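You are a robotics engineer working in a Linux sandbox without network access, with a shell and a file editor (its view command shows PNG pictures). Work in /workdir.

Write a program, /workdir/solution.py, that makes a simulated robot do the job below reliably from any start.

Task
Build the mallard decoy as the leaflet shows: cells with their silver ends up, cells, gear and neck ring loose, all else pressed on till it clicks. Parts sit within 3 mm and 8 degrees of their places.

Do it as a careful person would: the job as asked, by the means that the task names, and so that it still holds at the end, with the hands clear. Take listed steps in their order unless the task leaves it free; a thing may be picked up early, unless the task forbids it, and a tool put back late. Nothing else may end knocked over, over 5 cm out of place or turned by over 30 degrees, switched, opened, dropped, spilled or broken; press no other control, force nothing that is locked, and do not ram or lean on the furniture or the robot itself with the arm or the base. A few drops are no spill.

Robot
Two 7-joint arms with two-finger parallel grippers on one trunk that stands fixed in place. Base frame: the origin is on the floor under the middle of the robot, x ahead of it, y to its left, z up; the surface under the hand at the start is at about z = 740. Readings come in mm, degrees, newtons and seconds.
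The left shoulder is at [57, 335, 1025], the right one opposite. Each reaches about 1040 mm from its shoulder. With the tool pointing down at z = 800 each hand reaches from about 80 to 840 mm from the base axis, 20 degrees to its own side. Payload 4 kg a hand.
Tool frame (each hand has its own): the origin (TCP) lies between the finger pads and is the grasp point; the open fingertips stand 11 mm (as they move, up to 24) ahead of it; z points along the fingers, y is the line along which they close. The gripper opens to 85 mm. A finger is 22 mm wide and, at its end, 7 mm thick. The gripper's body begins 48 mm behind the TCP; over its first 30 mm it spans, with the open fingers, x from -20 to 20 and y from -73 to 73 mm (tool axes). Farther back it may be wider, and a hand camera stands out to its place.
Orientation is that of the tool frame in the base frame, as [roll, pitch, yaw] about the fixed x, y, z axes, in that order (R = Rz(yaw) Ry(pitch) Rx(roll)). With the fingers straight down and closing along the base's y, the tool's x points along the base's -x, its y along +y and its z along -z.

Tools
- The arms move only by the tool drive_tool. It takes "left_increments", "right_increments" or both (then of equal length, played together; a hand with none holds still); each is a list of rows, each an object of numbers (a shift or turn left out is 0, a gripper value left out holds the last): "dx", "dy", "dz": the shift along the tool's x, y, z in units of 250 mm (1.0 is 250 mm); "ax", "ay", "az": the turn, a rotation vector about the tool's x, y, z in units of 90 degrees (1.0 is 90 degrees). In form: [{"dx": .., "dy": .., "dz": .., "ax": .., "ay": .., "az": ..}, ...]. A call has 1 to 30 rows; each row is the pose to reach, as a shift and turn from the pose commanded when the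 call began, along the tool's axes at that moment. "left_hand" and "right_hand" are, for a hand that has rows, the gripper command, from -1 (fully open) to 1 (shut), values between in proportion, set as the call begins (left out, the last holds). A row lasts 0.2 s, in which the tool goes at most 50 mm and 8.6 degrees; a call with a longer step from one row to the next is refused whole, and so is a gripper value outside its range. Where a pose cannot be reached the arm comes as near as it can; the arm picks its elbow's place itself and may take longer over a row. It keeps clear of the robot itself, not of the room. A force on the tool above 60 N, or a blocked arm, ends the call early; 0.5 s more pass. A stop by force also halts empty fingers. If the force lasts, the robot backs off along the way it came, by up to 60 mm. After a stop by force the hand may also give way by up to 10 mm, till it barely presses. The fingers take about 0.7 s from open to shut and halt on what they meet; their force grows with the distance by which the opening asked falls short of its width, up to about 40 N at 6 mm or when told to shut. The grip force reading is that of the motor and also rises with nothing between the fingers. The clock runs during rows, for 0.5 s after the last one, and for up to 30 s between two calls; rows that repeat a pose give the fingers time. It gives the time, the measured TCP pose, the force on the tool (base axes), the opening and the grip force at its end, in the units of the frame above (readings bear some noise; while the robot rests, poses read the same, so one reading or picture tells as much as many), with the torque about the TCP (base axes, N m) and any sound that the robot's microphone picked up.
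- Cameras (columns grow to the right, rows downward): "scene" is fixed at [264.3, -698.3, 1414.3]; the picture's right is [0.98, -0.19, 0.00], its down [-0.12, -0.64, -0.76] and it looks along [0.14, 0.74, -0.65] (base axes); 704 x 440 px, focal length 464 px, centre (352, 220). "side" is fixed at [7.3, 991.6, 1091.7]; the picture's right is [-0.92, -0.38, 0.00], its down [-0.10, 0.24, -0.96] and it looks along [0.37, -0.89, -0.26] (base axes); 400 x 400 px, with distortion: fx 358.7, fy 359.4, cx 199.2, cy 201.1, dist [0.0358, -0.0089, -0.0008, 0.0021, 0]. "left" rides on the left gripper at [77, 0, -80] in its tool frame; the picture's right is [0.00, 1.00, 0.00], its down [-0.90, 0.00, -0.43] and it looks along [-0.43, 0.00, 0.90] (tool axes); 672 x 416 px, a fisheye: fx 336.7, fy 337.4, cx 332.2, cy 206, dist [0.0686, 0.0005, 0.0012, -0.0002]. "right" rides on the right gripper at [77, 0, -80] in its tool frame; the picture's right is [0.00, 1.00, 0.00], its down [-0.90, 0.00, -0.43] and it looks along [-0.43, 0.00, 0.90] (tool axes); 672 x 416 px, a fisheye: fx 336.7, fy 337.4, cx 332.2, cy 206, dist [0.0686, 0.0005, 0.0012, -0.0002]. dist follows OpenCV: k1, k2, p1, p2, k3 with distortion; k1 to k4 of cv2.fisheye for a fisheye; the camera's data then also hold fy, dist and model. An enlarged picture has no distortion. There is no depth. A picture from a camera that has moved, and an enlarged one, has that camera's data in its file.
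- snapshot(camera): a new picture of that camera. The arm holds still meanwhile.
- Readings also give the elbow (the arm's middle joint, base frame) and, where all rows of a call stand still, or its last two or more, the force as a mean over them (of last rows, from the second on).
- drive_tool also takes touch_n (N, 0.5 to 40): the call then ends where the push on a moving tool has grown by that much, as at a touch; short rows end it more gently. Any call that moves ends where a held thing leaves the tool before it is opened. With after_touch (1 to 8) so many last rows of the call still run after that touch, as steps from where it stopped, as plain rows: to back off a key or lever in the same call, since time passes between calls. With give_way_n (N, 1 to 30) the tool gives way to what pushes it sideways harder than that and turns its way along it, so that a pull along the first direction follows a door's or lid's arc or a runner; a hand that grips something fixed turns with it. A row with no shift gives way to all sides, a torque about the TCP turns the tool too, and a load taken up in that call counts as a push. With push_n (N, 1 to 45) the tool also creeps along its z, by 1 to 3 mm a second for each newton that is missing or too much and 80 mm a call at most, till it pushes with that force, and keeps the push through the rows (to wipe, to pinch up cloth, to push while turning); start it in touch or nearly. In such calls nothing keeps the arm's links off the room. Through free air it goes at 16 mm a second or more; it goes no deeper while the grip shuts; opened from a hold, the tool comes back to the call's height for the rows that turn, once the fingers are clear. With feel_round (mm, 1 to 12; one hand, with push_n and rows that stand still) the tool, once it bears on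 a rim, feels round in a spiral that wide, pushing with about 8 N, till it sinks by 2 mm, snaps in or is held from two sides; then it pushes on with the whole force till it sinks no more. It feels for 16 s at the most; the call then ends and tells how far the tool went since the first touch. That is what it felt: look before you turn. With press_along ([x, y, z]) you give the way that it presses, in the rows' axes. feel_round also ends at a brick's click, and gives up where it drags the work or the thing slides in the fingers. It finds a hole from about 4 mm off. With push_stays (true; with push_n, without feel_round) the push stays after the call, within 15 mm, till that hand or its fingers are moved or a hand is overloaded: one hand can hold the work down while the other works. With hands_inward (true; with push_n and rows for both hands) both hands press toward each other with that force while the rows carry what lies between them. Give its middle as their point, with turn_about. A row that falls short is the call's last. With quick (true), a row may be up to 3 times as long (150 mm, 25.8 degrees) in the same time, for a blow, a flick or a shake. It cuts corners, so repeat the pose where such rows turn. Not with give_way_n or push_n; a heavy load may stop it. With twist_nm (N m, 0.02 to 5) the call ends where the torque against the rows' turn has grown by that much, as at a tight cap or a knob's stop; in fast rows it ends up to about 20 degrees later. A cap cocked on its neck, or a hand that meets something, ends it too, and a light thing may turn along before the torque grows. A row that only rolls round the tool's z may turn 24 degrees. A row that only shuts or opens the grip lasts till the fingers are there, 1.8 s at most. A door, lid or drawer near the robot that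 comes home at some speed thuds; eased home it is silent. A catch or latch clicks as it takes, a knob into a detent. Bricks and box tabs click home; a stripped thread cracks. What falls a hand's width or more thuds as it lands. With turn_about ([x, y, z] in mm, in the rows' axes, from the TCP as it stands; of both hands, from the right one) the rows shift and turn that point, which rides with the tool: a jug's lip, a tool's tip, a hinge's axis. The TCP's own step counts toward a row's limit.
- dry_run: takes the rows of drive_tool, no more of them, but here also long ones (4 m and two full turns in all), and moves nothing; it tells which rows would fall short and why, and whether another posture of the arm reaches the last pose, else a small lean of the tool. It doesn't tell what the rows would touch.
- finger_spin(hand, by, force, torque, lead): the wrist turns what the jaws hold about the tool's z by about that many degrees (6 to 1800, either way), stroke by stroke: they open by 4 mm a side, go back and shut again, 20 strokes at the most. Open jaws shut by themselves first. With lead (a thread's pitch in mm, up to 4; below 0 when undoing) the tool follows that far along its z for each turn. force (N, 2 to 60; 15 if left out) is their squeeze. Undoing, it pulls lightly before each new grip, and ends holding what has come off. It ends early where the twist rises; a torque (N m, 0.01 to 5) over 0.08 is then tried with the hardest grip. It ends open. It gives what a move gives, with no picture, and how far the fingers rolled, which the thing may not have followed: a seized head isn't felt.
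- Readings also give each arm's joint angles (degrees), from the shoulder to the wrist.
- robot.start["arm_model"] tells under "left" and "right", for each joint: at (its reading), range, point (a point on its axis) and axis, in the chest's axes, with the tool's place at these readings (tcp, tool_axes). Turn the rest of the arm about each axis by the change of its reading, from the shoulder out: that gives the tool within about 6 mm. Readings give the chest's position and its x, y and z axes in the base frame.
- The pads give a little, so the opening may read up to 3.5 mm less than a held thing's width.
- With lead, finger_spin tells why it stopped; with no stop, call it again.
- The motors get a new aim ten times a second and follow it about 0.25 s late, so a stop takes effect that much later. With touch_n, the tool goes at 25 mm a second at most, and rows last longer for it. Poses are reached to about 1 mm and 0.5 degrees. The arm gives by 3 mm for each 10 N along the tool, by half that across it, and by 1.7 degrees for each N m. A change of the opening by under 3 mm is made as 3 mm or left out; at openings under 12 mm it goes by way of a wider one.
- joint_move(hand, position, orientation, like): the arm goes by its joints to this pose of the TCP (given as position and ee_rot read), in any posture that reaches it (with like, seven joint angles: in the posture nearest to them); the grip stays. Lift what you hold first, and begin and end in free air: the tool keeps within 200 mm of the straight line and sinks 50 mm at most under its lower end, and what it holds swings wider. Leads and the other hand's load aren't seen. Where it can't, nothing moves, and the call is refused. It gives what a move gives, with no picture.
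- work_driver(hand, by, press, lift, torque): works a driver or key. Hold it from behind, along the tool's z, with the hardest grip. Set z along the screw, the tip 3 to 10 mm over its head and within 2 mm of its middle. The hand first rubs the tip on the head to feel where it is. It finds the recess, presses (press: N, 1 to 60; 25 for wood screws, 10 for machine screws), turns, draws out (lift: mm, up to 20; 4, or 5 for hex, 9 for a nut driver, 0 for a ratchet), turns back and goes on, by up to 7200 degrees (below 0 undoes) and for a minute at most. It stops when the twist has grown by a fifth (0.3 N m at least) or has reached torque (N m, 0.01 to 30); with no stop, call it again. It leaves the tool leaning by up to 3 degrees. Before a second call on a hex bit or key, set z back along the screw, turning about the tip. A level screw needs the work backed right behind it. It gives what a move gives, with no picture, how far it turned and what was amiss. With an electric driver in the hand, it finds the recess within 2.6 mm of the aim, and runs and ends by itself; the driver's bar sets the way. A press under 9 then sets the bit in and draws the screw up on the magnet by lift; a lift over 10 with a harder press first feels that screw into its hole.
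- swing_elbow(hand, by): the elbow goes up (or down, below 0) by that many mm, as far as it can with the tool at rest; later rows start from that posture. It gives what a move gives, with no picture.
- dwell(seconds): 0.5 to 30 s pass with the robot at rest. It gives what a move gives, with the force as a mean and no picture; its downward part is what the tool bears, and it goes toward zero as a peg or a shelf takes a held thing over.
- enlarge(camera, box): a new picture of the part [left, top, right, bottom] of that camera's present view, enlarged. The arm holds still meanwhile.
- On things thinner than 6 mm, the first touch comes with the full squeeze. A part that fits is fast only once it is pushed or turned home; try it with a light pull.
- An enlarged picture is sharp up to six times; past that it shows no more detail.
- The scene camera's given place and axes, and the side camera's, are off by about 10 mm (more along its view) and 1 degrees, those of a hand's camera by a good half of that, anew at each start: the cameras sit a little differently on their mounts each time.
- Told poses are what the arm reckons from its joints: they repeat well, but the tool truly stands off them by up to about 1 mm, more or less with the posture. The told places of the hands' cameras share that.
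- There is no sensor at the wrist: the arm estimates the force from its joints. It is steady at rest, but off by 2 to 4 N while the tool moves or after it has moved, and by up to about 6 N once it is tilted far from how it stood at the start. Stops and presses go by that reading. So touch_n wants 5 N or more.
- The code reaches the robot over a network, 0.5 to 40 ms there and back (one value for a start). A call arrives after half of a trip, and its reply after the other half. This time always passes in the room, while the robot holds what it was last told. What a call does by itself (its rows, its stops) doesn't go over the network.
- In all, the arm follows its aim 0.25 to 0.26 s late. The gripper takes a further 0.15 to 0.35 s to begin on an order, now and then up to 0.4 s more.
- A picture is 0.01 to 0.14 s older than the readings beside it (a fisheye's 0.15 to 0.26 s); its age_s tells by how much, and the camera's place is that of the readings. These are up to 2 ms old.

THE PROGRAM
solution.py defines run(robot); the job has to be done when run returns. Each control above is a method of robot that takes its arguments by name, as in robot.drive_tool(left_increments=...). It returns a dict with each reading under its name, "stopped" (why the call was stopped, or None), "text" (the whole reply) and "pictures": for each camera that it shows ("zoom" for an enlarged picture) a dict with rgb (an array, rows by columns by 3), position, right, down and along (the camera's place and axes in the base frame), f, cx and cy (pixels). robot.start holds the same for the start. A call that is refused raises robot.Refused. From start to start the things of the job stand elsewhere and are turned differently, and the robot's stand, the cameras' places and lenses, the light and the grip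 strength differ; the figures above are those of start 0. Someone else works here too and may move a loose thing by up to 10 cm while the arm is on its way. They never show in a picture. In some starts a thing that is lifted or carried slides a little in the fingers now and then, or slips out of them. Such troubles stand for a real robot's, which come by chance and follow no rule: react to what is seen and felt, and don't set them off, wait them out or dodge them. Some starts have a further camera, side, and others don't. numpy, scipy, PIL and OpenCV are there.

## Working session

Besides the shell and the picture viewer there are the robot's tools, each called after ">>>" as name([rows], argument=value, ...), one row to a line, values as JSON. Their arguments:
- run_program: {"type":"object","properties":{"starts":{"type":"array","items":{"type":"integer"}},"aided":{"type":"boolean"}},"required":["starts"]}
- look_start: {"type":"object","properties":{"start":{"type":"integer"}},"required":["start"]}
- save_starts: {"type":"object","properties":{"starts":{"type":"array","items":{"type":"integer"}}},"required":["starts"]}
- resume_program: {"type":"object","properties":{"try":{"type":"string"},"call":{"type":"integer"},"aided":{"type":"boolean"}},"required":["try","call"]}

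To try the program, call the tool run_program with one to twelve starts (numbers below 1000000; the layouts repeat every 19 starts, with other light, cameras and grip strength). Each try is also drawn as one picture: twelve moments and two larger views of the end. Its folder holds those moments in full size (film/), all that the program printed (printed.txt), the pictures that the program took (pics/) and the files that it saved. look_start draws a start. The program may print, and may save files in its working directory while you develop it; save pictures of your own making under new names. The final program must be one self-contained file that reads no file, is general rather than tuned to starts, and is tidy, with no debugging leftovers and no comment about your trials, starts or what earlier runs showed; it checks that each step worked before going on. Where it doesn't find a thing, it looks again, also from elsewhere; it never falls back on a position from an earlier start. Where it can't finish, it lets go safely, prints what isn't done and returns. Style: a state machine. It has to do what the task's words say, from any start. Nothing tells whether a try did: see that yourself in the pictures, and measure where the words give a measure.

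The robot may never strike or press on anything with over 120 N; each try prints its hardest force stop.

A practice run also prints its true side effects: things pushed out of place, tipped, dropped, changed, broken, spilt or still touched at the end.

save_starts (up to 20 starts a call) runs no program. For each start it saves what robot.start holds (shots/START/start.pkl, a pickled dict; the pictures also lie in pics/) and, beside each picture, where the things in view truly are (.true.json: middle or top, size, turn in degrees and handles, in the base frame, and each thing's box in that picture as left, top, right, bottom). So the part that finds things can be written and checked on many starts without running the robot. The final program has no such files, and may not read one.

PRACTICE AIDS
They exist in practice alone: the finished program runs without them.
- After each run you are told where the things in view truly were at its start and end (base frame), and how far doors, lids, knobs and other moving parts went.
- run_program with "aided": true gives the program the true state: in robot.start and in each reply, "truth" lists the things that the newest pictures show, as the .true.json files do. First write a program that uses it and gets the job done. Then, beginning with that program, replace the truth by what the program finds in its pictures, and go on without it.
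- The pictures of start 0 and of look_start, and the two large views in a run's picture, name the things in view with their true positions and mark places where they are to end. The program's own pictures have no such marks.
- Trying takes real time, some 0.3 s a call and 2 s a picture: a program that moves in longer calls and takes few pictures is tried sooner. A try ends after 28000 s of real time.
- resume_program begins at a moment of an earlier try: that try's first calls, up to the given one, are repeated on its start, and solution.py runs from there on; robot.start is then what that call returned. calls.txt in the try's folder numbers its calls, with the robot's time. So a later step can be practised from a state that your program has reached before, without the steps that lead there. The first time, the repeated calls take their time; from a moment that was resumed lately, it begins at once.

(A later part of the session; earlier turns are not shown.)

```bash
cd /workdir; cat src/50_arm.py
```

```text
# ----------------------------------------------------------------------------
# One arm with its hand and camera
# ----------------------------------------------------------------------------


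class Arm:
    ROW_KEYS = ("dx", "dy", "dz", "ax", "ay", "az")
    ROW_UNITS = np.array([250.0, 250.0, 250.0, 90.0, 90.0, 90.0])
    ROW_SHIFT, ROW_TURN = 45.0, 8.3
    HEADROOM, CRUISING_HEIGHT, JOINT_SAG = 25.0, 80.0, 35.0
    TOUCH_N = 7.0
    GIVE = 0.65  # mm for each newton of push
    SCATTER = np.array([0.4, 0.4, 0.4, 0.12, 0.12, 0.12])  # of the poses that are reached

    def __init__(self, robot, hand):
        start = robot.start
        chest = pose(np.array(start["chest axes"]).T, start["chest position"])
        self.robot, self.hand = robot, hand
        self.side = 1.0 if hand == "left" else -1.0
        self.kinematics = Kinematics(start["arm_model"][hand], chest)
        self.home = frame(-Y, -Z, (380.0, self.side * 500.0, TABLE_Z + 350.0))
        lens = start["pictures"][hand]
        self.lens = lens["f"], lens["dist"][0], np.array([lens["cx"], lens["cy"]]), np.array(lens["rgb"].shape[1::-1])
        self.mount, self.calibrated = CAMERA_MOUNT, False
        self.snaps, self.load, self.other, self.settled = 0, None, None, False
        self.halted(start)

    def read(self, reply):
        rotation = Rotation.from_euler("xyz", reply[f"{self.hand}_ee_rot"], degrees=True).as_matrix()
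        self.tool = pose(rotation, reply[f"{self.hand}_position"])
        self.joints = np.array(reply[f"{self.hand}_joint angles"], float)
        self.force = np.array(reply[f"{self.hand}_contact_force"], float)
        self.width = float(reply[f"{self.hand}_gripper_width"])

    def halted(self, reply):
        """A stop leaves the commanded pose, from which all rows count, about where the tool stands."""
        self.read(reply)
        self.aim, self.certainty = self.tool, np.zeros((6, 6))
        self.reckon()

    def reckon(self):
        """Draws the commanded pose toward the poses that were reached in free air since the last stop."""
        rows = np.eye(6)
        rows[:3, 3:] = np.radians(np.cross(np.eye(3), self.aim[:3, 3])).T
        rows /= self.SCATTER[:, None]
        miss = np.r_[(self.tool - self.aim)[:3, 3], to_step(self.tool @ inverse(self.aim))[3:]] / self.SCATTER
        self.certainty = 0.95 * self.certainty + rows.T @ rows
        self.aim, self.reckoned_at = from_step(np.linalg.solve(self.certainty, rows.T @ miss)) @ self.aim, self.tool

    def moved(self, reply, goal):
        """Takes in the reply to a move; tells whether the move ran to its end."""
        self.read(reply)
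        self.aim, self.settled = goal, False
        self.snaps += any(sound in str(reply.get("heard")) for sound in ("snap", "click"))
        if reply["stopped"]:
            self.halted(reply)
            self.other.halted(reply)
        return not reply["stopped"]

    def drive(self, poses, opening=None, touch=None):
        """Plays one row for each pose; tells whether the call ran to its end."""
        start = self.aim
        rows = [dict(zip(self.ROW_KEYS, map(float, to_step(inverse(start) @ p) / self.ROW_UNITS))) for p in poses]
        order = {f"{self.hand}_increments": rows}
        if opening is not None:
            order[f"{self.hand}_hand"] = float(np.clip(1.0 - 2.0 * opening / FULL_OPENING, -1.0, 1.0))
        if touch is not None:
            order["touch_n"] = touch
        reply = self.robot.drive_tool(**order)
        if not self.moved(reply, poses[-1]) and "row's line" in reply["stopped"]:
            way, goal = unit(poses[-1][:3, 3] - start[:3, 3]), poses[-1][:3, 3]
            self.aim = pose(self.aim[:3, :3], goal + way * ((self.tool[:3, 3] - goal) @ way))
        return not reply["stopped"]

    def play(self, poses, opening=None, touch=None):
        return all(self.drive(poses[i:i + 24], opening, touch) for i in range(0, len(poses), 24))

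    def steps(self, a, b, pitch):
        distance, angle = gap(a, b)
        return line(a, b, max(1, math.ceil(distance / pitch), math.ceil(angle / self.ROW_TURN)))

    def move(self, goal, pitch=15.0):
        """Goes straight to the goal by pitch mm a row; tells whether nothing stopped it."""
        return self.play(self.steps(self.aim, goal, pitch))

    def feel(self, goal, pitch=3.0):
        """Goes straight to the goal till it touches something; tells how far it stayed short."""
        self.play(self.steps(self.aim, goal, pitch), touch=self.TOUCH_N)
        return gap(self.aim, goal)[0]

    def set_opening(self, opening):
        self.drive([self.aim], opening)

    def press(self, force, floor):
        """Pushes straight down till something snaps in, or the force or the height of the floor is reached; then lets up."""
        snaps, start, idle = self.snaps, self.aim, self.force
        for _ in range(14):
            if self.snaps > snaps or self.force[2] > min(idle[2] + force, 54.0) or self.tool[2, 3] < floor:
                break
            push = self.force - idle
            step = np.r_[0.25 * push[:2], -np.clip(self.GIVE * (force + 1.0 - push[2]), 1.0, 4.0)]
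            if not self.drive([shift(*step) @ self.aim] * 2):
                break
        self.move(shift(z=self.tool[2, 3] - start[2, 3] + 0.3) @ start, 8.0)

    def cloud(self, opening=0):
        """Points all over the hand and what it holds, in the tool frame."""
        load = [apply(self.load.in_hand, self.load.kind.body.cloud)] if self.load else []
        return np.vstack([*hand_clouds(round(max(self.width, opening))), *load])

    def posture_for(self, goal):
        postures, costs = self.kinematics.solve(goal)
        costs = costs[0] + np.abs(postures[0] - self.joints).max(1) / 200.0
        return postures[0, costs.argmin()]

    def reaches(self, tools):
        return np.isfinite(self.kinematics.solve(tools)[1].min(1))

    def raised(self, tools, terrain, cloud):
        """The poses, high enough for a cloud of points in the tool frame to travel, and within reach."""
        tools, points = tools.copy(), apply(tools, cloud)
        lack = np.maximum(self.HEADROOM - terrain.headroom(points, 30), TABLE_Z + self.CRUISING_HEIGHT - points[..., 2].min(-1))
        tools[..., 2, 3] += np.maximum(lack, 0.0)
        return self.kinematics.within_reach(tools)

    def route(self, goal, terrain, cloud):
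        """Rows that follow the joints' direct way to the goal, raised over what stands beneath."""
        posture = self.posture_for(goal)
        shares = np.linspace(0.0, 1.0, 12 + int(np.abs(posture - self.joints).max()))
        tools = self.kinematics.forward(self.joints + shares[:, None] * (posture - self.joints))[0]
        first, last = to_step(inverse(tools[0]) @ self.aim), to_step(inverse(tools[-1]) @ goal)
        tools = tools @ np.array([from_step(first + s * (last - first)) for s in shares])
        lifts = ndimage.maximum_filter1d(self.raised(tools, terrain, cloud)[:, 2, 3] - tools[:, 2, 3], 7)
        tools[:, 2, 3] += np.minimum(np.maximum.accumulate(lifts), np.maximum.accumulate(lifts[::-1])[::-1])
        way = [self.aim, *self.kinematics.within_reach(tools), goal]
        way = [p for a, b in zip(way, way[1:]) for p in line(a, b, 1 + int(gap(a, b)[0] / 6.0))]
        rows, anchor = [], self.aim
        for here, ahead in zip(way, way[1:]):
            distance, angle = gap(anchor, ahead)
            if distance > self.ROW_SHIFT or angle > self.ROW_TURN:
                rows.append(here)
                anchor = here
        return rows + [goal]

    def travel(self, goal, terrain, opening=None):
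        """Goes through free air to above the goal and feels its way down; tells whether it got there."""
        cloud = self.cloud(opening or 0)
        above = self.raised(goal, terrain, cloud)
        if not self.play(self.route(above, terrain, cloud), opening):
            return False
        if not (self.arrived() or self.drive([above] * 3) and self.arrived() or self.untwist(above, terrain, cloud)):
            return False
        return gap(above, goal)[0] < 1.0 or self.feel(goal, 5.0) < 1.0 and self.arrived()

    def arrived(self):
        """Whether the tool stands where it was sent, in free air."""
        distance, angle = gap(self.tool, self.aim)
        there = distance < 2.5 + 0.007 * gap(self.tool, self.reckoned_at)[0] and angle < 1.5
        if there:
            self.reckon()
        return there

    def untwist(self, goal, terrain, cloud):
        """Goes to the goal by the joints, where the arm could not follow the rows; tells whether it got there."""
        begin, posture = self.joints, self.posture_for(goal)
        vias = np.linspace(begin, posture, 1 + math.ceil(np.abs(posture - begin)[:6].max() / 40.0))
        tools = self.raised(np.array([self.tool, *self.kinematics.forward(vias[1:-1])[0], goal]), terrain, cloud)
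        for via, tool in zip(vias, self.kinematics.within_reach(shift(z=self.JOINT_SAG) @ tools)):
            angles = Rotation.from_matrix(tool[:3, :3]).as_euler("xyz", degrees=True)
            try:
                reply = self.robot.joint_move(hand=self.hand, position=tool[:3, 3].tolist(),
                                              orientation=angles.tolist(), like=via.tolist())
            except self.robot.Refused:
                return False
            if not self.moved(reply, tool):
                return False
        return self.move(goal) and self.arrived()

    def vantage(self, point, height, yaw, aside=0.0):
        """The least leaning pose, if there is one, whose camera looks at a point from that height."""
        out = unit((point - self.kinematics.shoulder) * [1, 1, 0])
        tools = np.array([frame(np.cross(-Z, out), -Z, point) @ turn(Y, lean) @ turn(Z, yaw) @ shift(0, aside, 0)
                          @ shift(z=-height / math.cos(math.radians(lean))) @ turn(Y, 18) @ shift(*-CAMERA_MOUNT[:3, 3])
                          for lean in (0, 10, 20, 30, 40, -10)])
        return next(iter(tools[self.reaches(tools)]), None)

    def photograph(self, point, radius):
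        """A view of a ball round a point, from where the hand stands."""
        if not self.settled:
            self.read(self.robot.dwell(seconds=0.5))
            self.settled = True
        focal, bulge, middle, size = self.lens
        local = apply(inverse(self.tool @ self.mount), point)
        off_axis = math.atan2(math.hypot(*local[:2]), local[2])
        half = np.clip(math.atan2(radius, np.linalg.norm(local)) * focal, 36.0, size[1] / 2)
        centre = np.clip(middle + unit(local[:2]) * off_axis * (1 + bulge * off_axis ** 2) * focal, half, size - half)
        picture = self.robot.enlarge(camera=self.hand, box=[int(v) for v in (*(centre - half), *(centre + half))])["pictures"]["zoom"]
        axes = Rotation.from_matrix(np.column_stack([picture[k] for k in ("right", "down", "along")]))
        self.tool = pose(axes.as_matrix() @ CAMERA_MOUNT[:3, :3].T, self.tool[:3, 3])
        return View(picture, self.tool, self.mount, round(self.width))
```

```bash
cd /workdir; cat src/60_planner.py; cat src/70_job.py | head -200
```

```text
# ----------------------------------------------------------------------------
# Choosing hands, grips and the stops at which a part is regripped
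# ----------------------------------------------------------------------------


@dataclass(eq=False)
class Stop:
    """A pose for a part: in the hull's frame, or in the base frame for one on the table."""

    place: np.ndarray
    on_hull: bool = False

    def located(self, hull):
        return hull.place @ self.place if self.on_hull else self.place


class Planner:
    REGRIP = 5.0
    AWKWARD, HOPELESS = 5.0, 20.0
    WORKPLACE = np.array([480.0, 0.0])

    def __init__(self, arms, scene, part):
        self.arms, self.scene, self.part, self.kind = arms, scene, part, part.kind
        self.terrain, self.grips = scene.terrain(part), list(part.kind.grips)
        self.most_slant = 0.6 if part.kind.askew(part.place) else 0.2
        if part is scene.hull:
            self.grips += [replace(grip, tool=rider.on_hull @ grip.tool, cost=1.0)
                           for rider in scene.riders if rider.kind is BACK and rider.seat is not None for grip in BACK.grips]
        if not np.isfinite(self.taking(self.grips).min()):
            self.grips += part.kind.cramped_grips + self.handiest(part.kind.odd_grips)

    def handiest(self, grips):
        """The best of the grips with which the part can be taken where it is: three for each attitude of the tool."""
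        costs, attitudes = self.taking(grips).min((0, 1)) if grips else [], {}
        for i in np.argsort(costs)[:np.isfinite(costs).sum()]:
            attitudes.setdefault(grips[i].tool[:3, :3].tobytes(), []).append(grips[i])
        return [grip for alike in attitudes.values() for grip in alike[:3]]

    @cached_property
    def seats(self):
        """The free seats in which the part keeps clear of what stands round the hull."""
        scene = self.scene
        around = scene.terrain(self.part, scene.hull, *scene.riders)
        return [Stop(seat, True) for seat in self.kind.seats if not any(seat is t.seat for t in scene.parts)
                and around.headroom(apply(scene.hull.place @ seat, self.kind.body.cloud), 14) > 5.0]

    @cached_property
    def waysides(self):
        """The poses on the table in which the part can be let go and taken anew."""
        kind = self.kind
        return [Stop(shift(x, y, TABLE_Z) @ turn(Z, yaw) @ rest) for rest in kind.rests
                for x, y in self.scene.free_spots(self.terrain, np.hypot(*apply(rest, kind.body.points).T[:2]).max() + 32.0)
                for yaw in range(0, 360 // kind.turns if rest is kind.rests[0] else 360, 30)]

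    def rate(self, tools, grip, most_lift, on_hull):
        """Costs [pose, arm] of holding the tool so, and how far above each pose it has to stay."""
        lean = np.degrees(np.arccos(np.clip(-tools[:, 2, 2], -1.0, 1.0)))
        costs, lifts = np.full((len(tools), len(self.arms)), np.inf), np.zeros(len(tools))
        chosen = np.flatnonzero((lean < 68.0) & (np.abs(tools[:, 2, 1]) < self.most_slant))
        if not len(chosen):
            return costs, lifts
        tools, (pads, rest) = tools[chosen], hand_clouds(grip.opening)
        pads, rest = apply(tools, pads + Z * (fingertip(grip.width) - fingertip(grip.opening))), apply(tools, rest)
        room = self.terrain.headroom
        lift = np.maximum(np.maximum(0.6 - room(pads, 2), 5.0 - room(rest, 8)), 0.0)
        cost = (lean[chosen] / np.where(on_hull[chosen], 20.0, 35.0)) ** 2 + (tools[:, 2, 1] / 0.3) ** 2
        cost += grip.cost + lift / 8.0 + 1.0 * (lift > 0.0)
        cost += 1.0 * (room(pads, 4) + lift < 0.0) + 0.5 * (room(pads, 8) + lift < 0.0)
        cost += 1.0 * (room(rest, 14) + lift < 4.0) + 0.5 * (room(rest, 30) + lift < 4.0)
        cost[lift > most_lift[chosen]] = np.inf
        for i, arm in enumerate(self.arms):
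            strain = [arm.kinematics.solve(t)[1].min(1) for t in (tools, tools @ shift(z=-60.0), shift(z=60.0) @ tools)]
            costs[chosen, i] = cost + sum(strain) / 3.0
        lifts[chosen] = lift
        return costs, lifts

    def tabulate(self, stops, grips):
        """Costs [stop, symmetry, arm, grip] and lifts [stop, symmetry, grip]."""
        kind = self.kind
        places = np.array([stop.located(self.scene.hull) for stop in stops]).reshape(-1, 1, 4, 4) @ kind.symmetries
        on_hull = np.repeat([stop.on_hull for stop in stops], kind.turns)
        rated = [self.rate((places @ grip.tool).reshape(-1, 4, 4), grip, np.where(on_hull, kind.early, kind.drop), on_hull)
                 for grip in grips]
        costs, lifts = (np.stack(column, -1) for column in zip(*rated))
        return costs.reshape(len(stops), kind.turns, *costs.shape[1:]), lifts.reshape(len(stops), kind.turns, len(grips))

    def outlook(self, stops):
        """What remains to be paid from each stop, and from each [arm, grip]."""
        costs, lifts = self.tabulate(stops, self.grips)
        placing, taking = costs.min(1), np.where(lifts[:, :, None] > 0.0, np.inf, costs).min(1)
        seat = np.array([stop.on_hull for stop in stops], bool)
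        values = np.where(seat, 0.0, np.inf)
        for _ in range(4):
            onward = (placing + values[:, None, None]).min(0, initial=np.inf)
            values = np.where(seat, 0.0, self.REGRIP + (taking + onward).min((1, 2)))
        return values, onward

    def taking(self, grips):
        """Costs [symmetry, arm, grip] of taking the part where it is."""
        costs, lifts = self.tabulate([Stop(self.part.place)], grips)
        return np.where(lifts[0, :, None] > 0.0, np.inf, costs[0])

    def allows(self, arm, grip):
        return np.isfinite(self.taking([grip])[0, self.arms.index(arm), 0])

    def awkwardness(self):
        """The cost of the best way into a seat, if the part can be taken at all."""
        graspable = np.isfinite(self.taking(self.grips).min())
        return min(self.outlook(self.seats)[1].min(), self.HOPELESS) if graspable else self.HOPELESS

    def cheapest(self, costs):
        if np.isfinite(costs.min()):
            symmetry, arm, index = np.unravel_index(costs.argmin(), costs.shape)
            grip = self.grips[index]
            return self.arms[arm], replace(grip, tool=self.kind.symmetries[symmetry] @ grip.tool)

    def pick(self):
        """The arm and the grip with which to take the part, or None."""
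        costs = self.taking(self.grips)
        if self.kind is HULL:
            return self.cheapest(costs)
        total = costs + self.outlook(self.seats)[1]
        if total.min() > costs.min() + self.REGRIP + 1.0:
            total = costs + self.outlook(self.seats + self.waysides)[1]
        return self.cheapest(total)

    def place(self, arm, grip, on_table):
        """The stop for the part in an arm's hand, the symmetry to arrive in and the lift; at worst, where it came from."""
        held, stops = [replace(grip, tool=inverse(self.part.in_hand))], self.seats
        costs, lifts = self.tabulate(stops, held)
        total = costs[..., self.arms.index(arm), 0]
        if on_table or total.min(initial=np.inf) > self.REGRIP + 1.0:
            stops = self.seats + self.waysides
            costs, lifts = self.tabulate(stops, held)
            total = costs[..., self.arms.index(arm), 0] + np.minimum(self.outlook(stops)[0], 100.0)[:, None]
            total[:len(self.seats) * on_table] = np.inf
        if np.isfinite(total.min(initial=np.inf)):
            stop, symmetry = np.unravel_index(total.argmin(), total.shape)
            return stops[stop], self.kind.symmetries[symmetry], lifts[stop, symmetry, 0]
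        origin = Stop(self.part.place)
        return origin, np.eye(4), self.tabulate([origin], held)[1][0, 0, 0]

    def fingertip(self, start, way):
        """The arm and the tool's pose with which shut fingers go that way from a point, or None."""
        tools = np.array([shift(*start) @ turn(Z, yaw) @ frame(Y, -Z) @ turn(Y, lean) @ shift(z=-fingertip(0))
                          for yaw in range(0, 360, 15) for lean in (0, -12, 12, -24, 24)])
        costs = sum(self.rate(shift(*(share * way)) @ tools, Grip(None, 0, 0), np.full(len(tools), 1.5), np.ones(len(tools), bool))[0]
                    for share in (0.0, 0.5, 1.0))
        if np.isfinite(costs.min()):
            index, arm = np.unravel_index(costs.argmin(), costs.shape)
            return self.arms[arm], tools[index]

    def tow(self):
        """The arm, the pose of shut fingers on the part, and the way that draws it into the open; or None."""
        points = apply(self.part.place, self.kind.body.skin)
        top = np.r_[self.part.middle[:2], points[np.linalg.norm((points - self.part.middle)[:, :2], axis=1) < 11.0, 2].max()]
        ways = np.array([apply(turn(Z, yaw), 35.0 * X) for yaw in range(0, 360, 20)])
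        cloud = apply(self.part.place, self.kind.body.cloud)
        room = self.terrain.elbow_room(cloud + ways[:, None, None] * np.array([0.3, 0.6, 1.0])[:, None, None]).min(2).sum(1)
        inward = self.scene.overstep(top + ways) <= max(self.scene.overstep(top), 0.0)
        for way in ways[np.argsort(-room * inward)[:4]]:
            plan = self.fingertip(top, way)
            if plan is not None:
                return *plan, way

    def slide(self, parts):
        """A shift of the hull over free table that makes the parts less awkward to fit, or None."""
        scene, hull, start = self.scene, self.scene.hull, self.scene.hull.place
        around = scene.terrain(hull, *scene.riders)
        cloud = apply(start, scene.laden_hull.cloud)
        shifts = np.array([(x, y, 0.0) for x in range(-240, 121, 40) for y in range(-160, 161, 40) if x or y])
        shifts = sorted(shifts, key=lambda s: np.linalg.norm(start[:2, 3] + s[:2] - self.WORKPLACE) + 0.3 * np.linalg.norm(s))
        free = (s for s in shifts if scene.overstep(start[:3, 3] + s) < 0.0 and around.lets_pass(cloud, s))
        best, least = None, np.inf
        for s in (np.zeros(3), *islice(free, 12)):
            scene.put(hull, shift(*s) @ start)
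            cost = sum(max(Planner(self.arms, scene, part).awkwardness() - self.AWKWARD / 2, 0.0) for part in parts)
            scene.put(hull, start)
            if cost < least:
                best, least = (s, cost - 1.0) if s.any() else (None, cost - 2.0)
            if least <= 0.0:
                break
        return best

# ----------------------------------------------------------------------------
# The job, as a state machine: each state is a method that returns the next one
# ----------------------------------------------------------------------------


class Job:
    MOST_ATTEMPTS, MOST_MISSES = 14, 5
    GRIP_PRESS_N, FULL_PRESS_N = 26.0, 50.0
    # Turn, and shifts along the tool's x and y, of the poses from which a thing may be looked at.
    LOOKOUTS = ((0, 25, 0), (0, 65, 0), (0, -20, 0), (0, 25, 130), (0, 25, -130), (60, 25, 0), (-60, 25, 0))

    def __init__(self, robot):
        self.arms = [Arm(robot, hand) for hand in HANDS]
        self.arms[0].other, self.arms[1].other = self.arms[::-1]
        self.arm, self.scene = self.arms[0], Scene()
        self.views = []
        self.part = self.grip = self.stop = self.goal = self.lift = self.slide = None
        self.snaps = self.presses = self.misses = 0
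        self.felt_home = False

    def run(self):
        state = self.survey
        while state is not None:
            try:
                state = state()
            except self.arm.robot.Refused as refusal:
                print("The robot refused a call:", refusal)
                state = None if state in (self.give_up, self.finish) else self.give_up

    # -- moves and looks that several states share ---------------------------

    def take(self, arm):
        """Makes an arm the working one, with the other out of its way."""
        if gap(arm.other.aim, arm.other.home)[0] > 10.0:
            arm.other.travel(arm.other.home, self.scene.terrain())
        self.arm = arm

    def go(self, goal, opening=None):
        return self.arm.travel(goal, self.scene.terrain(), opening)

    def standoff(self, tool, opening):
        """The tool, drawn back along its z until the fingers are clear of everything."""
        tools = np.array([tool @ shift(z=-back) for back in range(10, 100, 4)])
        room = self.scene.terrain().headroom(apply(tools, hand_clouds(opening)[0]), 14)
        return tools[np.argmax(room >= min(8.0, room.max()))]

    def let_go(self):
        self.arm.set_opening(self.grip.opening)
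        self.arm.move(self.standoff(self.arm.aim, self.grip.opening), 8.0)

    def lookouts(self, thing, point, tool, opening=None):
        """Poses near the tool's from which to look at a thing round a point, the best first."""
        arm, scene = self.arm, self.scene
        upright = turn(np.cross(tool[:3, 2], -Z), max(angle_between(tool[:3, 2], -Z) - 30.0, 0.0)) @ pose(tool[:3, :3])
        tools = np.array([shift(*point) @ upright @ turn(Z, yaw) @ shift(-x, -y, -130.0) for yaw, x, y in self.LOOKOUTS] + [tool])
        tools = arm.raised(tools, scene.terrain(), arm.cloud(opening or 0))
        sights = [scene.screen(Sight(t, arm.mount, round(opening or arm.width)), thing) for t in tools]
        shares = np.array([trace(sight, scene.body(thing.kind), thing.place, 200)[2] for sight in sights])
        slants = np.array([angle_between(sight.camera[:3, 3] - point, Z) for sight in sights])
        merits = np.minimum(shares, 0.7) if thing.on_table else np.minimum(shares, 0.4) + np.minimum(slants, 24.0) / 40.0
        return tools[np.argsort(0.02 * np.arange(len(tools)) - merits - arm.reaches(tools))]

    def look(self, thing, point, tool, opening=None):
        """Goes to a lookout and follows all that it shows on the table; gives the view."""
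        self.go(tool, opening)
        view = self.arm.photograph(point, min(thing.kind.body.radius + 80.0, 150.0))
        self.scene.update(view)
        return view

    def inspect(self, thing, point, tool, opening=None):
        return self.look(thing, point, self.lookouts(thing, point, tool, opening)[0], opening)

    def clicked(self):
        """Whether the part has been heard to snap in since it was brought to its seat."""
        return sum(arm.snaps for arm in self.arms) > self.snaps

    def holding(self):
        return abs(self.arm.width + 1.0 - self.grip.width) < 4.0

    def ill_held(self):
        """Whether the part has turned in the fingers or keeps missing its seat, so that it had better be taken anew."""
        return self.misses >= self.MOST_MISSES or gap(inverse(self.part.in_hand), self.grip.tool)[1] > 6.0

    def placing(self, height):
        """The tool's pose that holds the part so high above its stop."""
        return shift(z=height) @ self.stop.located(self.scene.hull) @ self.goal @ inverse(self.part.in_hand)

    def height(self):
        """How far the held part is above its stop."""
        return self.arm.tool[2, 3] - self.placing(0.0)[2, 3]

    # -- getting to know the table --------------------------------------------

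    def survey(self):
        for arm in self.arms:
            self.take(arm)
            for x in (400.0, 660.0):
                below = np.array([x, arm.side * 300.0, TABLE_Z])
                self.go(frame(-X, -Z, below + 540.0 * Z) @ inverse(CAMERA_MOUNT), FULL_OPENING)
                self.views.append((arm, arm.photograph(below, 400.0)))
        self.scene.detect([view for _, view in self.views], HULL, slack=8.0)
        return self.calibrate

    def calibrate(self):
        """Finds out how each camera sits on its hand, from three views of the hull."""
        hull, waiting = self.scene.hull, [arm for arm in self.arms if not arm.calibrated]
        if not waiting:
            return self.inventory
        hull.attempts += 1
        if hull.attempts > self.MOST_ATTEMPTS or not hull.seen and not self.search([hull]):
            return self.give_up
        arm, deck, views, fits = waiting[-1], shift(*apply(hull.place, (0.0, 0.0, DECK))), [], []
        self.take(arm)
        for yaw, aside in ((-90.0, 0.0), (0.0, 130.0), (90.0, 0.0)):
            tool = arm.vantage(deck[:3, 3], 310.0, yaw * arm.side, -aside * arm.side)
            if tool is not None and self.go(tool):
                views.append(arm.photograph(deck[:3, 3], 190.0))
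                fit = hunt(views[-1], HULL.body, hull.place, deck, (25, 25, 0, 0, 0, 3), (9, 9, 9, 1, 1, 2), keep=1)
                fits.append(refine(views[-1:], HULL.body, fit.place, deck, (9, 9, 9, 1, 1, 2), 1.5, 900))
                if fits[-1].support < Scene.KEPT:
                    hull.seen = False
                    return self.calibrate
        if len(fits) > 1:
            mount, misfit = calibrate(views, fits, deck)
            if misfit < 3.0:
                arm.mount, arm.calibrated = mount, True
                self.views += [(arm, view) for view in views]
        return self.calibrate

    def inventory(self):
        scene, views = self.scene, [view for _, view in self.views]
        for arm, view in self.views:
            view.camera = view.tool @ arm.mount
        scene.follow(views[-1], scene.hull)
        scene.find_leaflet(views)
        for kind in sorted({t.kind for t in scene.parts + scene.others}, key=lambda k: -k.body.radius):
            scene.detect(views, kind)
        self.views = []
        self.search([t for t in (scene.hull, *scene.parts) if not t.seen])
        scene.stake_out()
        return self.choose

    def search(self, things):
        """Looks for things where they were last, then all over the table; tells whether all were found."""
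        last = [t.middle * [1, 1, 0] + TABLE_Z * Z for t in things if t.place is not None]
        table = [np.array([x, side * y, TABLE_Z]) for side in BOTH_WAYS for x, y in
                 ((330, 130), (330, 450), (600, 450), (600, 130), (820, 400))]
        table.sort(key=lambda point: min((np.linalg.norm(point - p) for p in last), default=0.0))
        for point in last + table + last:
            if all(t.seen for t in things):
                break
            views = list(self.circle(point))
            for kind in sorted({t.kind for t in things}, key=lambda k: -k.body.radius):
                self.scene.detect(views, kind, around=point)
        return all(t.seen for t in things)

    def circle(self, point):
        """Views of the table round a point from three sides."""
        for yaw, aside in ((0.0, 140.0), (0.0, -140.0), (75.0, 140.0)):
            for arm in sorted(self.arms, key=lambda arm: (arm.load is not None, -arm.side * point[1])):
                tool = arm.vantage(point, 400.0, yaw * arm.side, aside * arm.side)
                if tool is not None:
                    self.take(arm)
                    self.go(tool)
                    view = arm.photograph(point, 240.0)
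                    self.scene.update(view)
                    yield view
                    break

    # -- one part after the other ---------------------------------------------

    def choose(self):
        """Decides what to do next about the first step that isn't done."""
        scene, hull = self.scene, self.scene.hull
        waiting = [part for part in scene.parts if part.seat is None]
        if not waiting:
            return self.finish
        step = next(step for step in STEPS if waiting[0].kind in step)
        due = [part for part in waiting if part.kind in step]
        if not self.search([t for t in (hull, *due) if not t.seen]):
            return self.give_up
        awkward = [part for part in due if Planner(self.arms, scene, part).awkwardness() > Planner.AWKWARD]
        self.part = min(due, key=lambda part: (part.on_table, part in awkward, part is not self.part,
                                               np.linalg.norm(part.middle - hull.middle)))
        self.part.attempts += 1
        if self.part.attempts > self.MOST_ATTEMPTS:
            return self.give_up
        for arm in self.arms:
            if arm.load is not None:
                self.take(arm)
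                return self.carry
        self.slide = Planner(self.arms, scene, hull).slide(due) if awkward else None
        if self.slide is not None and self.plan_grasp(hull) or self.plan_grasp(self.part):
            return self.approach
        return self.tow

    def plan_grasp(self, thing):
        plan = Planner(self.arms, self.scene, thing).pick()
        if plan is not None:
            self.part, self.grip = thing, plan[1]
```

```bash
cd /workdir; sed -n 200,400p src/70_job.py
```

```text
            self.part, self.grip = thing, plan[1]
            self.take(plan[0])
        return plan is not None

    def approach(self):
        """Looks at the part and its neighbours from above the grip."""
        part, grip, planned = self.part, self.grip, self.part.place
        self.inspect(part, apply(planned, grip.tool[:3, 3]), planned @ grip.tool, grip.opening)
        if part.seen and max(gap(planned, part.place)) < 15.0 and Planner(self.arms, self.scene, part).allows(self.arm, grip):
            return self.grasp
        return self.choose

    def grasp(self):
        arm, scene, part, grip, planned = self.arm, self.scene, self.part, self.grip, self.part.place
        hover = self.standoff(planned @ grip.tool, grip.opening)
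        if not self.go(hover):
            return self.choose
        if part.on_table:
            scene.follow(arm.photograph(apply(planned, grip.tool[:3, 3]), min(part.kind.body.radius + 25.0, 90.0)), part)
        if not part.seen or max(gap(planned, part.place)) > 4.0:
            return self.choose
        tool = part.place @ grip.tool
        if arm.feel(tool, 5.0) > 1.5:
            arm.move(hover, 8.0)
            return self.choose
        arm.set_opening(0.0)
        if not self.holding():
            self.let_go()
            return self.choose
        if part is scene.hull:
            return self.drag
        error = to_step(inverse(tool) @ arm.tool)
        if part.on_table:
            arm.move(shift(z=25.0) @ arm.aim, 8.0)
        elif arm.feel(shift(z=part.kind.entry + 15.0) @ arm.aim) > 15.0 and self.holding():
            self.let_go()
            return self.press if part.kind.crown else self.choose
        scene.board(part, None)
        arm.load, part.in_hand, self.misses = part, shift(-error[0], 0.0, -error[2]) @ inverse(grip.tool), 0
        return self.carry

    def drag(self):
        """Slides the hull over the table to where there is room to work."""
        arm, hull, start = self.arm, self.scene.hull, self.arm.tool
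        arm.move(shift(*self.slide) @ arm.aim, 8.0)
        self.scene.put(hull, shift(*((arm.tool - start)[:3, 3] * [1, 1, 0])) @ hull.place)
        self.let_go()
        self.inspect(hull, hull.middle, arm.aim)
        return self.choose

    def tow(self):
        """Draws a part that can't be gripped into the open, under the tips of the shut fingers."""
        scene, part, planned = self.scene, self.part, self.part.place
        plan = Planner(self.arms, scene, part).tow() if part.on_table else None
        if plan is None:
            scene.board(part, None)
            part.seen = False
            return self.choose
        arm, tool, way = plan
        self.take(arm)
        self.inspect(part, part.middle, tool, 0.0)
        if not part.seen or max(gap(planned, part.place)) > 4.0:
            return self.choose
        if self.go(shift(z=12.0) @ tool) and arm.feel(shift(z=-5.0) @ tool) < 9.0:
            bearing = shift(z=arm.tool[2, 3] - tool[2, 3] - 5.0 * arm.GIVE) @ tool
            arm.play([bearing, *arm.steps(bearing, shift(*way) @ bearing, 4.0)])
            part.place = shift(*way) @ part.place
        arm.move(shift(z=25.0) @ arm.aim, 8.0)
        part.seen = False
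        return self.choose

    def carry(self):
        """Takes the part to above its next stop and looks at both."""
        if not self.holding():
            return self.recover
        scene, part, planned = self.scene, self.part, self.scene.hull.place
        self.stop, self.goal, self.lift = Planner(self.arms, scene, part).place(self.arm, self.grip, self.ill_held())
        if not self.stop.on_hull:
            return self.set_down
        view = self.inspect(scene.hull, apply(self.stop.located(scene.hull), part.kind.entry * Z), self.placing(0.0))
        if not self.holding():
            return self.recover
        scene.follow_load(view, part)
        return self.insert if scene.hull.seen and max(gap(planned, scene.hull.place)) < 10.0 else self.choose

    def set_down(self):
        """Stands or lays the part on the table, to be taken anew."""
        arm, scene, part = self.arm, self.scene, self.part
        arrived = self.go(self.placing(self.lift + 25.0))
        if not self.holding():
            return self.recover
        if not arrived:
            return self.choose
        scene.follow_load(arm.photograph(apply(arm.tool @ part.in_hand, part.kind.body.centre), part.kind.body.radius + 30.0), part)
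        if arm.move(self.placing(self.lift + 12.0), 5.0):
            arm.feel(self.placing(self.lift - 1.5 * (self.lift == 0.0)))
        if not self.holding():
            return self.recover
        self.misses += 1
        if self.height() > self.lift + 5.0 * self.misses:
            arm.move(self.placing(self.lift + 40.0))
            return self.choose
        scene.put(part, self.stop.place)
        arm.load = part.in_hand = None
        self.let_go()
        return self.choose

    def insert(self):
        """Looks at the part over its seat, and feels it in; after a miss it tries again, a little aside."""
        arm, scene, part, kind = self.arm, self.scene, self.part, self.part.kind
        arrived = self.go(self.placing(kind.entry + 8.0))
        if not self.holding():
            return self.recover
        mouth = apply(self.stop.located(scene.hull), kind.entry * Z)
        view = arm.photograph(mouth, kind.body.radius + 40.0)
        scene.follow_load(view, part, self.misses > 0)
        if (not scene.follow_hull(view, mouth) or not arrived or self.ill_held()
                or max(gap(arm.aim, self.placing(kind.entry + 8.0))) > 8.0):
            return self.choose
        self.snaps, self.presses = sum(arm.snaps for arm in self.arms), 0
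        aside = shift(*apply(turn(Z, 120.0 * self.misses + 50.0 * part.attempts), 0.8 * (self.misses > 1) * X))
        if arm.move(aside @ self.placing(kind.entry + 3.0), 3.0):
            arm.feel(aside @ self.placing(self.lift - 1.0 * (self.lift == 0.0)), 2.0)
        entered = self.holding() and self.height() < kind.entry - 2.0 + 0.7 * self.misses
        if entered and self.lift == 0.0 and not self.clicked():
            arm.press(self.GRIP_PRESS_N if kind.clicks else 12.0, self.placing(-0.7 if kind.clicks else 1.5)[2, 3])
        self.felt_home = self.holding() and self.height() < 2.0
        if self.clicked() or not self.holding() or self.height() < max(kind.entry - 7.0, self.lift + 2.0, 3.0):
            return self.release
        self.misses += 1
        arm.move(self.placing(kind.entry + 8.0), 5.0)
        return self.insert

    def release(self):
        self.scene.board(self.part, self.stop.place @ self.goal)
        self.arm.load = self.part.in_hand = None
        self.let_go()
        return self.check

    def check(self):
        """Looks whether the part sits in its seat."""
        scene, part, kind = self.scene, self.part, self.part.kind
        views = (self.look(part, part.middle, tool) for tool in self.lookouts(part, part.middle, self.arm.aim)[:3])
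        shown = any(scene.follow_rider(view, part) for view in views)
        distance, angle = gap(self.stop.place @ self.goal, part.on_hull)
        if self.clicked() if kind.clicks else shown and distance < (6.0 if self.felt_home else 2.5) and angle < 45.0:
            part.seat = self.stop.place
            scene.board(part, part.seat @ self.goal)
        elif not shown:
            scene.board(part, None)
            part.seen = False
        elif kind.crown and angle < 10.0 and self.presses < 2:
            return self.press
        return self.choose

    def press(self):
        """Presses the part home with shut fingers."""
        part, kind = self.part, self.part.kind
        proud = part.on_hull[2, 3] - self.stop.place[2, 3]
        plan = Planner(self.arms, self.scene, part).fingertip(apply(part.place, kind.crown), -proud * Z)
        self.presses += 1
        if plan is None:
            return self.choose
        arm, tool = plan
        self.take(arm)
        if self.go(shift(z=12.0) @ tool, 0.0):
            home = tool[2, 3] - proud
            arm.feel(shift(z=-proud - 3.0) @ tool)
            if not self.clicked():
                arm.press(self.FULL_PRESS_N, home + (-4.0 if kind.clicks else 1.5))
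            self.felt_home = abs(arm.tool[2, 3] - home) < 2.0
            arm.move(shift(z=20.0) @ tool)
        return self.check

    def recover(self):
        """The part is no longer in the hand."""
        arm, part = self.arm, self.part
        part.place, part.seen = part.kind.level(arm.tool @ part.in_hand), False
        arm.load = part.in_hand = None
        return self.choose

    def give_up(self):
        """Tells what isn't done, and puts what is in a hand back where it came from."""
        print("Not done:", ", ".join(part.kind.name for part in self.scene.parts if part.seat is None))
        for arm in self.arms:
            if arm.load is not None:
                self.take(arm)
                tool = arm.load.place @ inverse(arm.load.in_hand)
                self.go(shift(z=25.0) @ tool)
                arm.feel(tool)
                arm.load.in_hand = arm.load = None
                self.let_go()
        return self.finish

    def finish(self):
        for arm in self.arms:
            arm.travel(arm.home, self.scene.terrain())


def run(robot):
    Job(robot).run()
```

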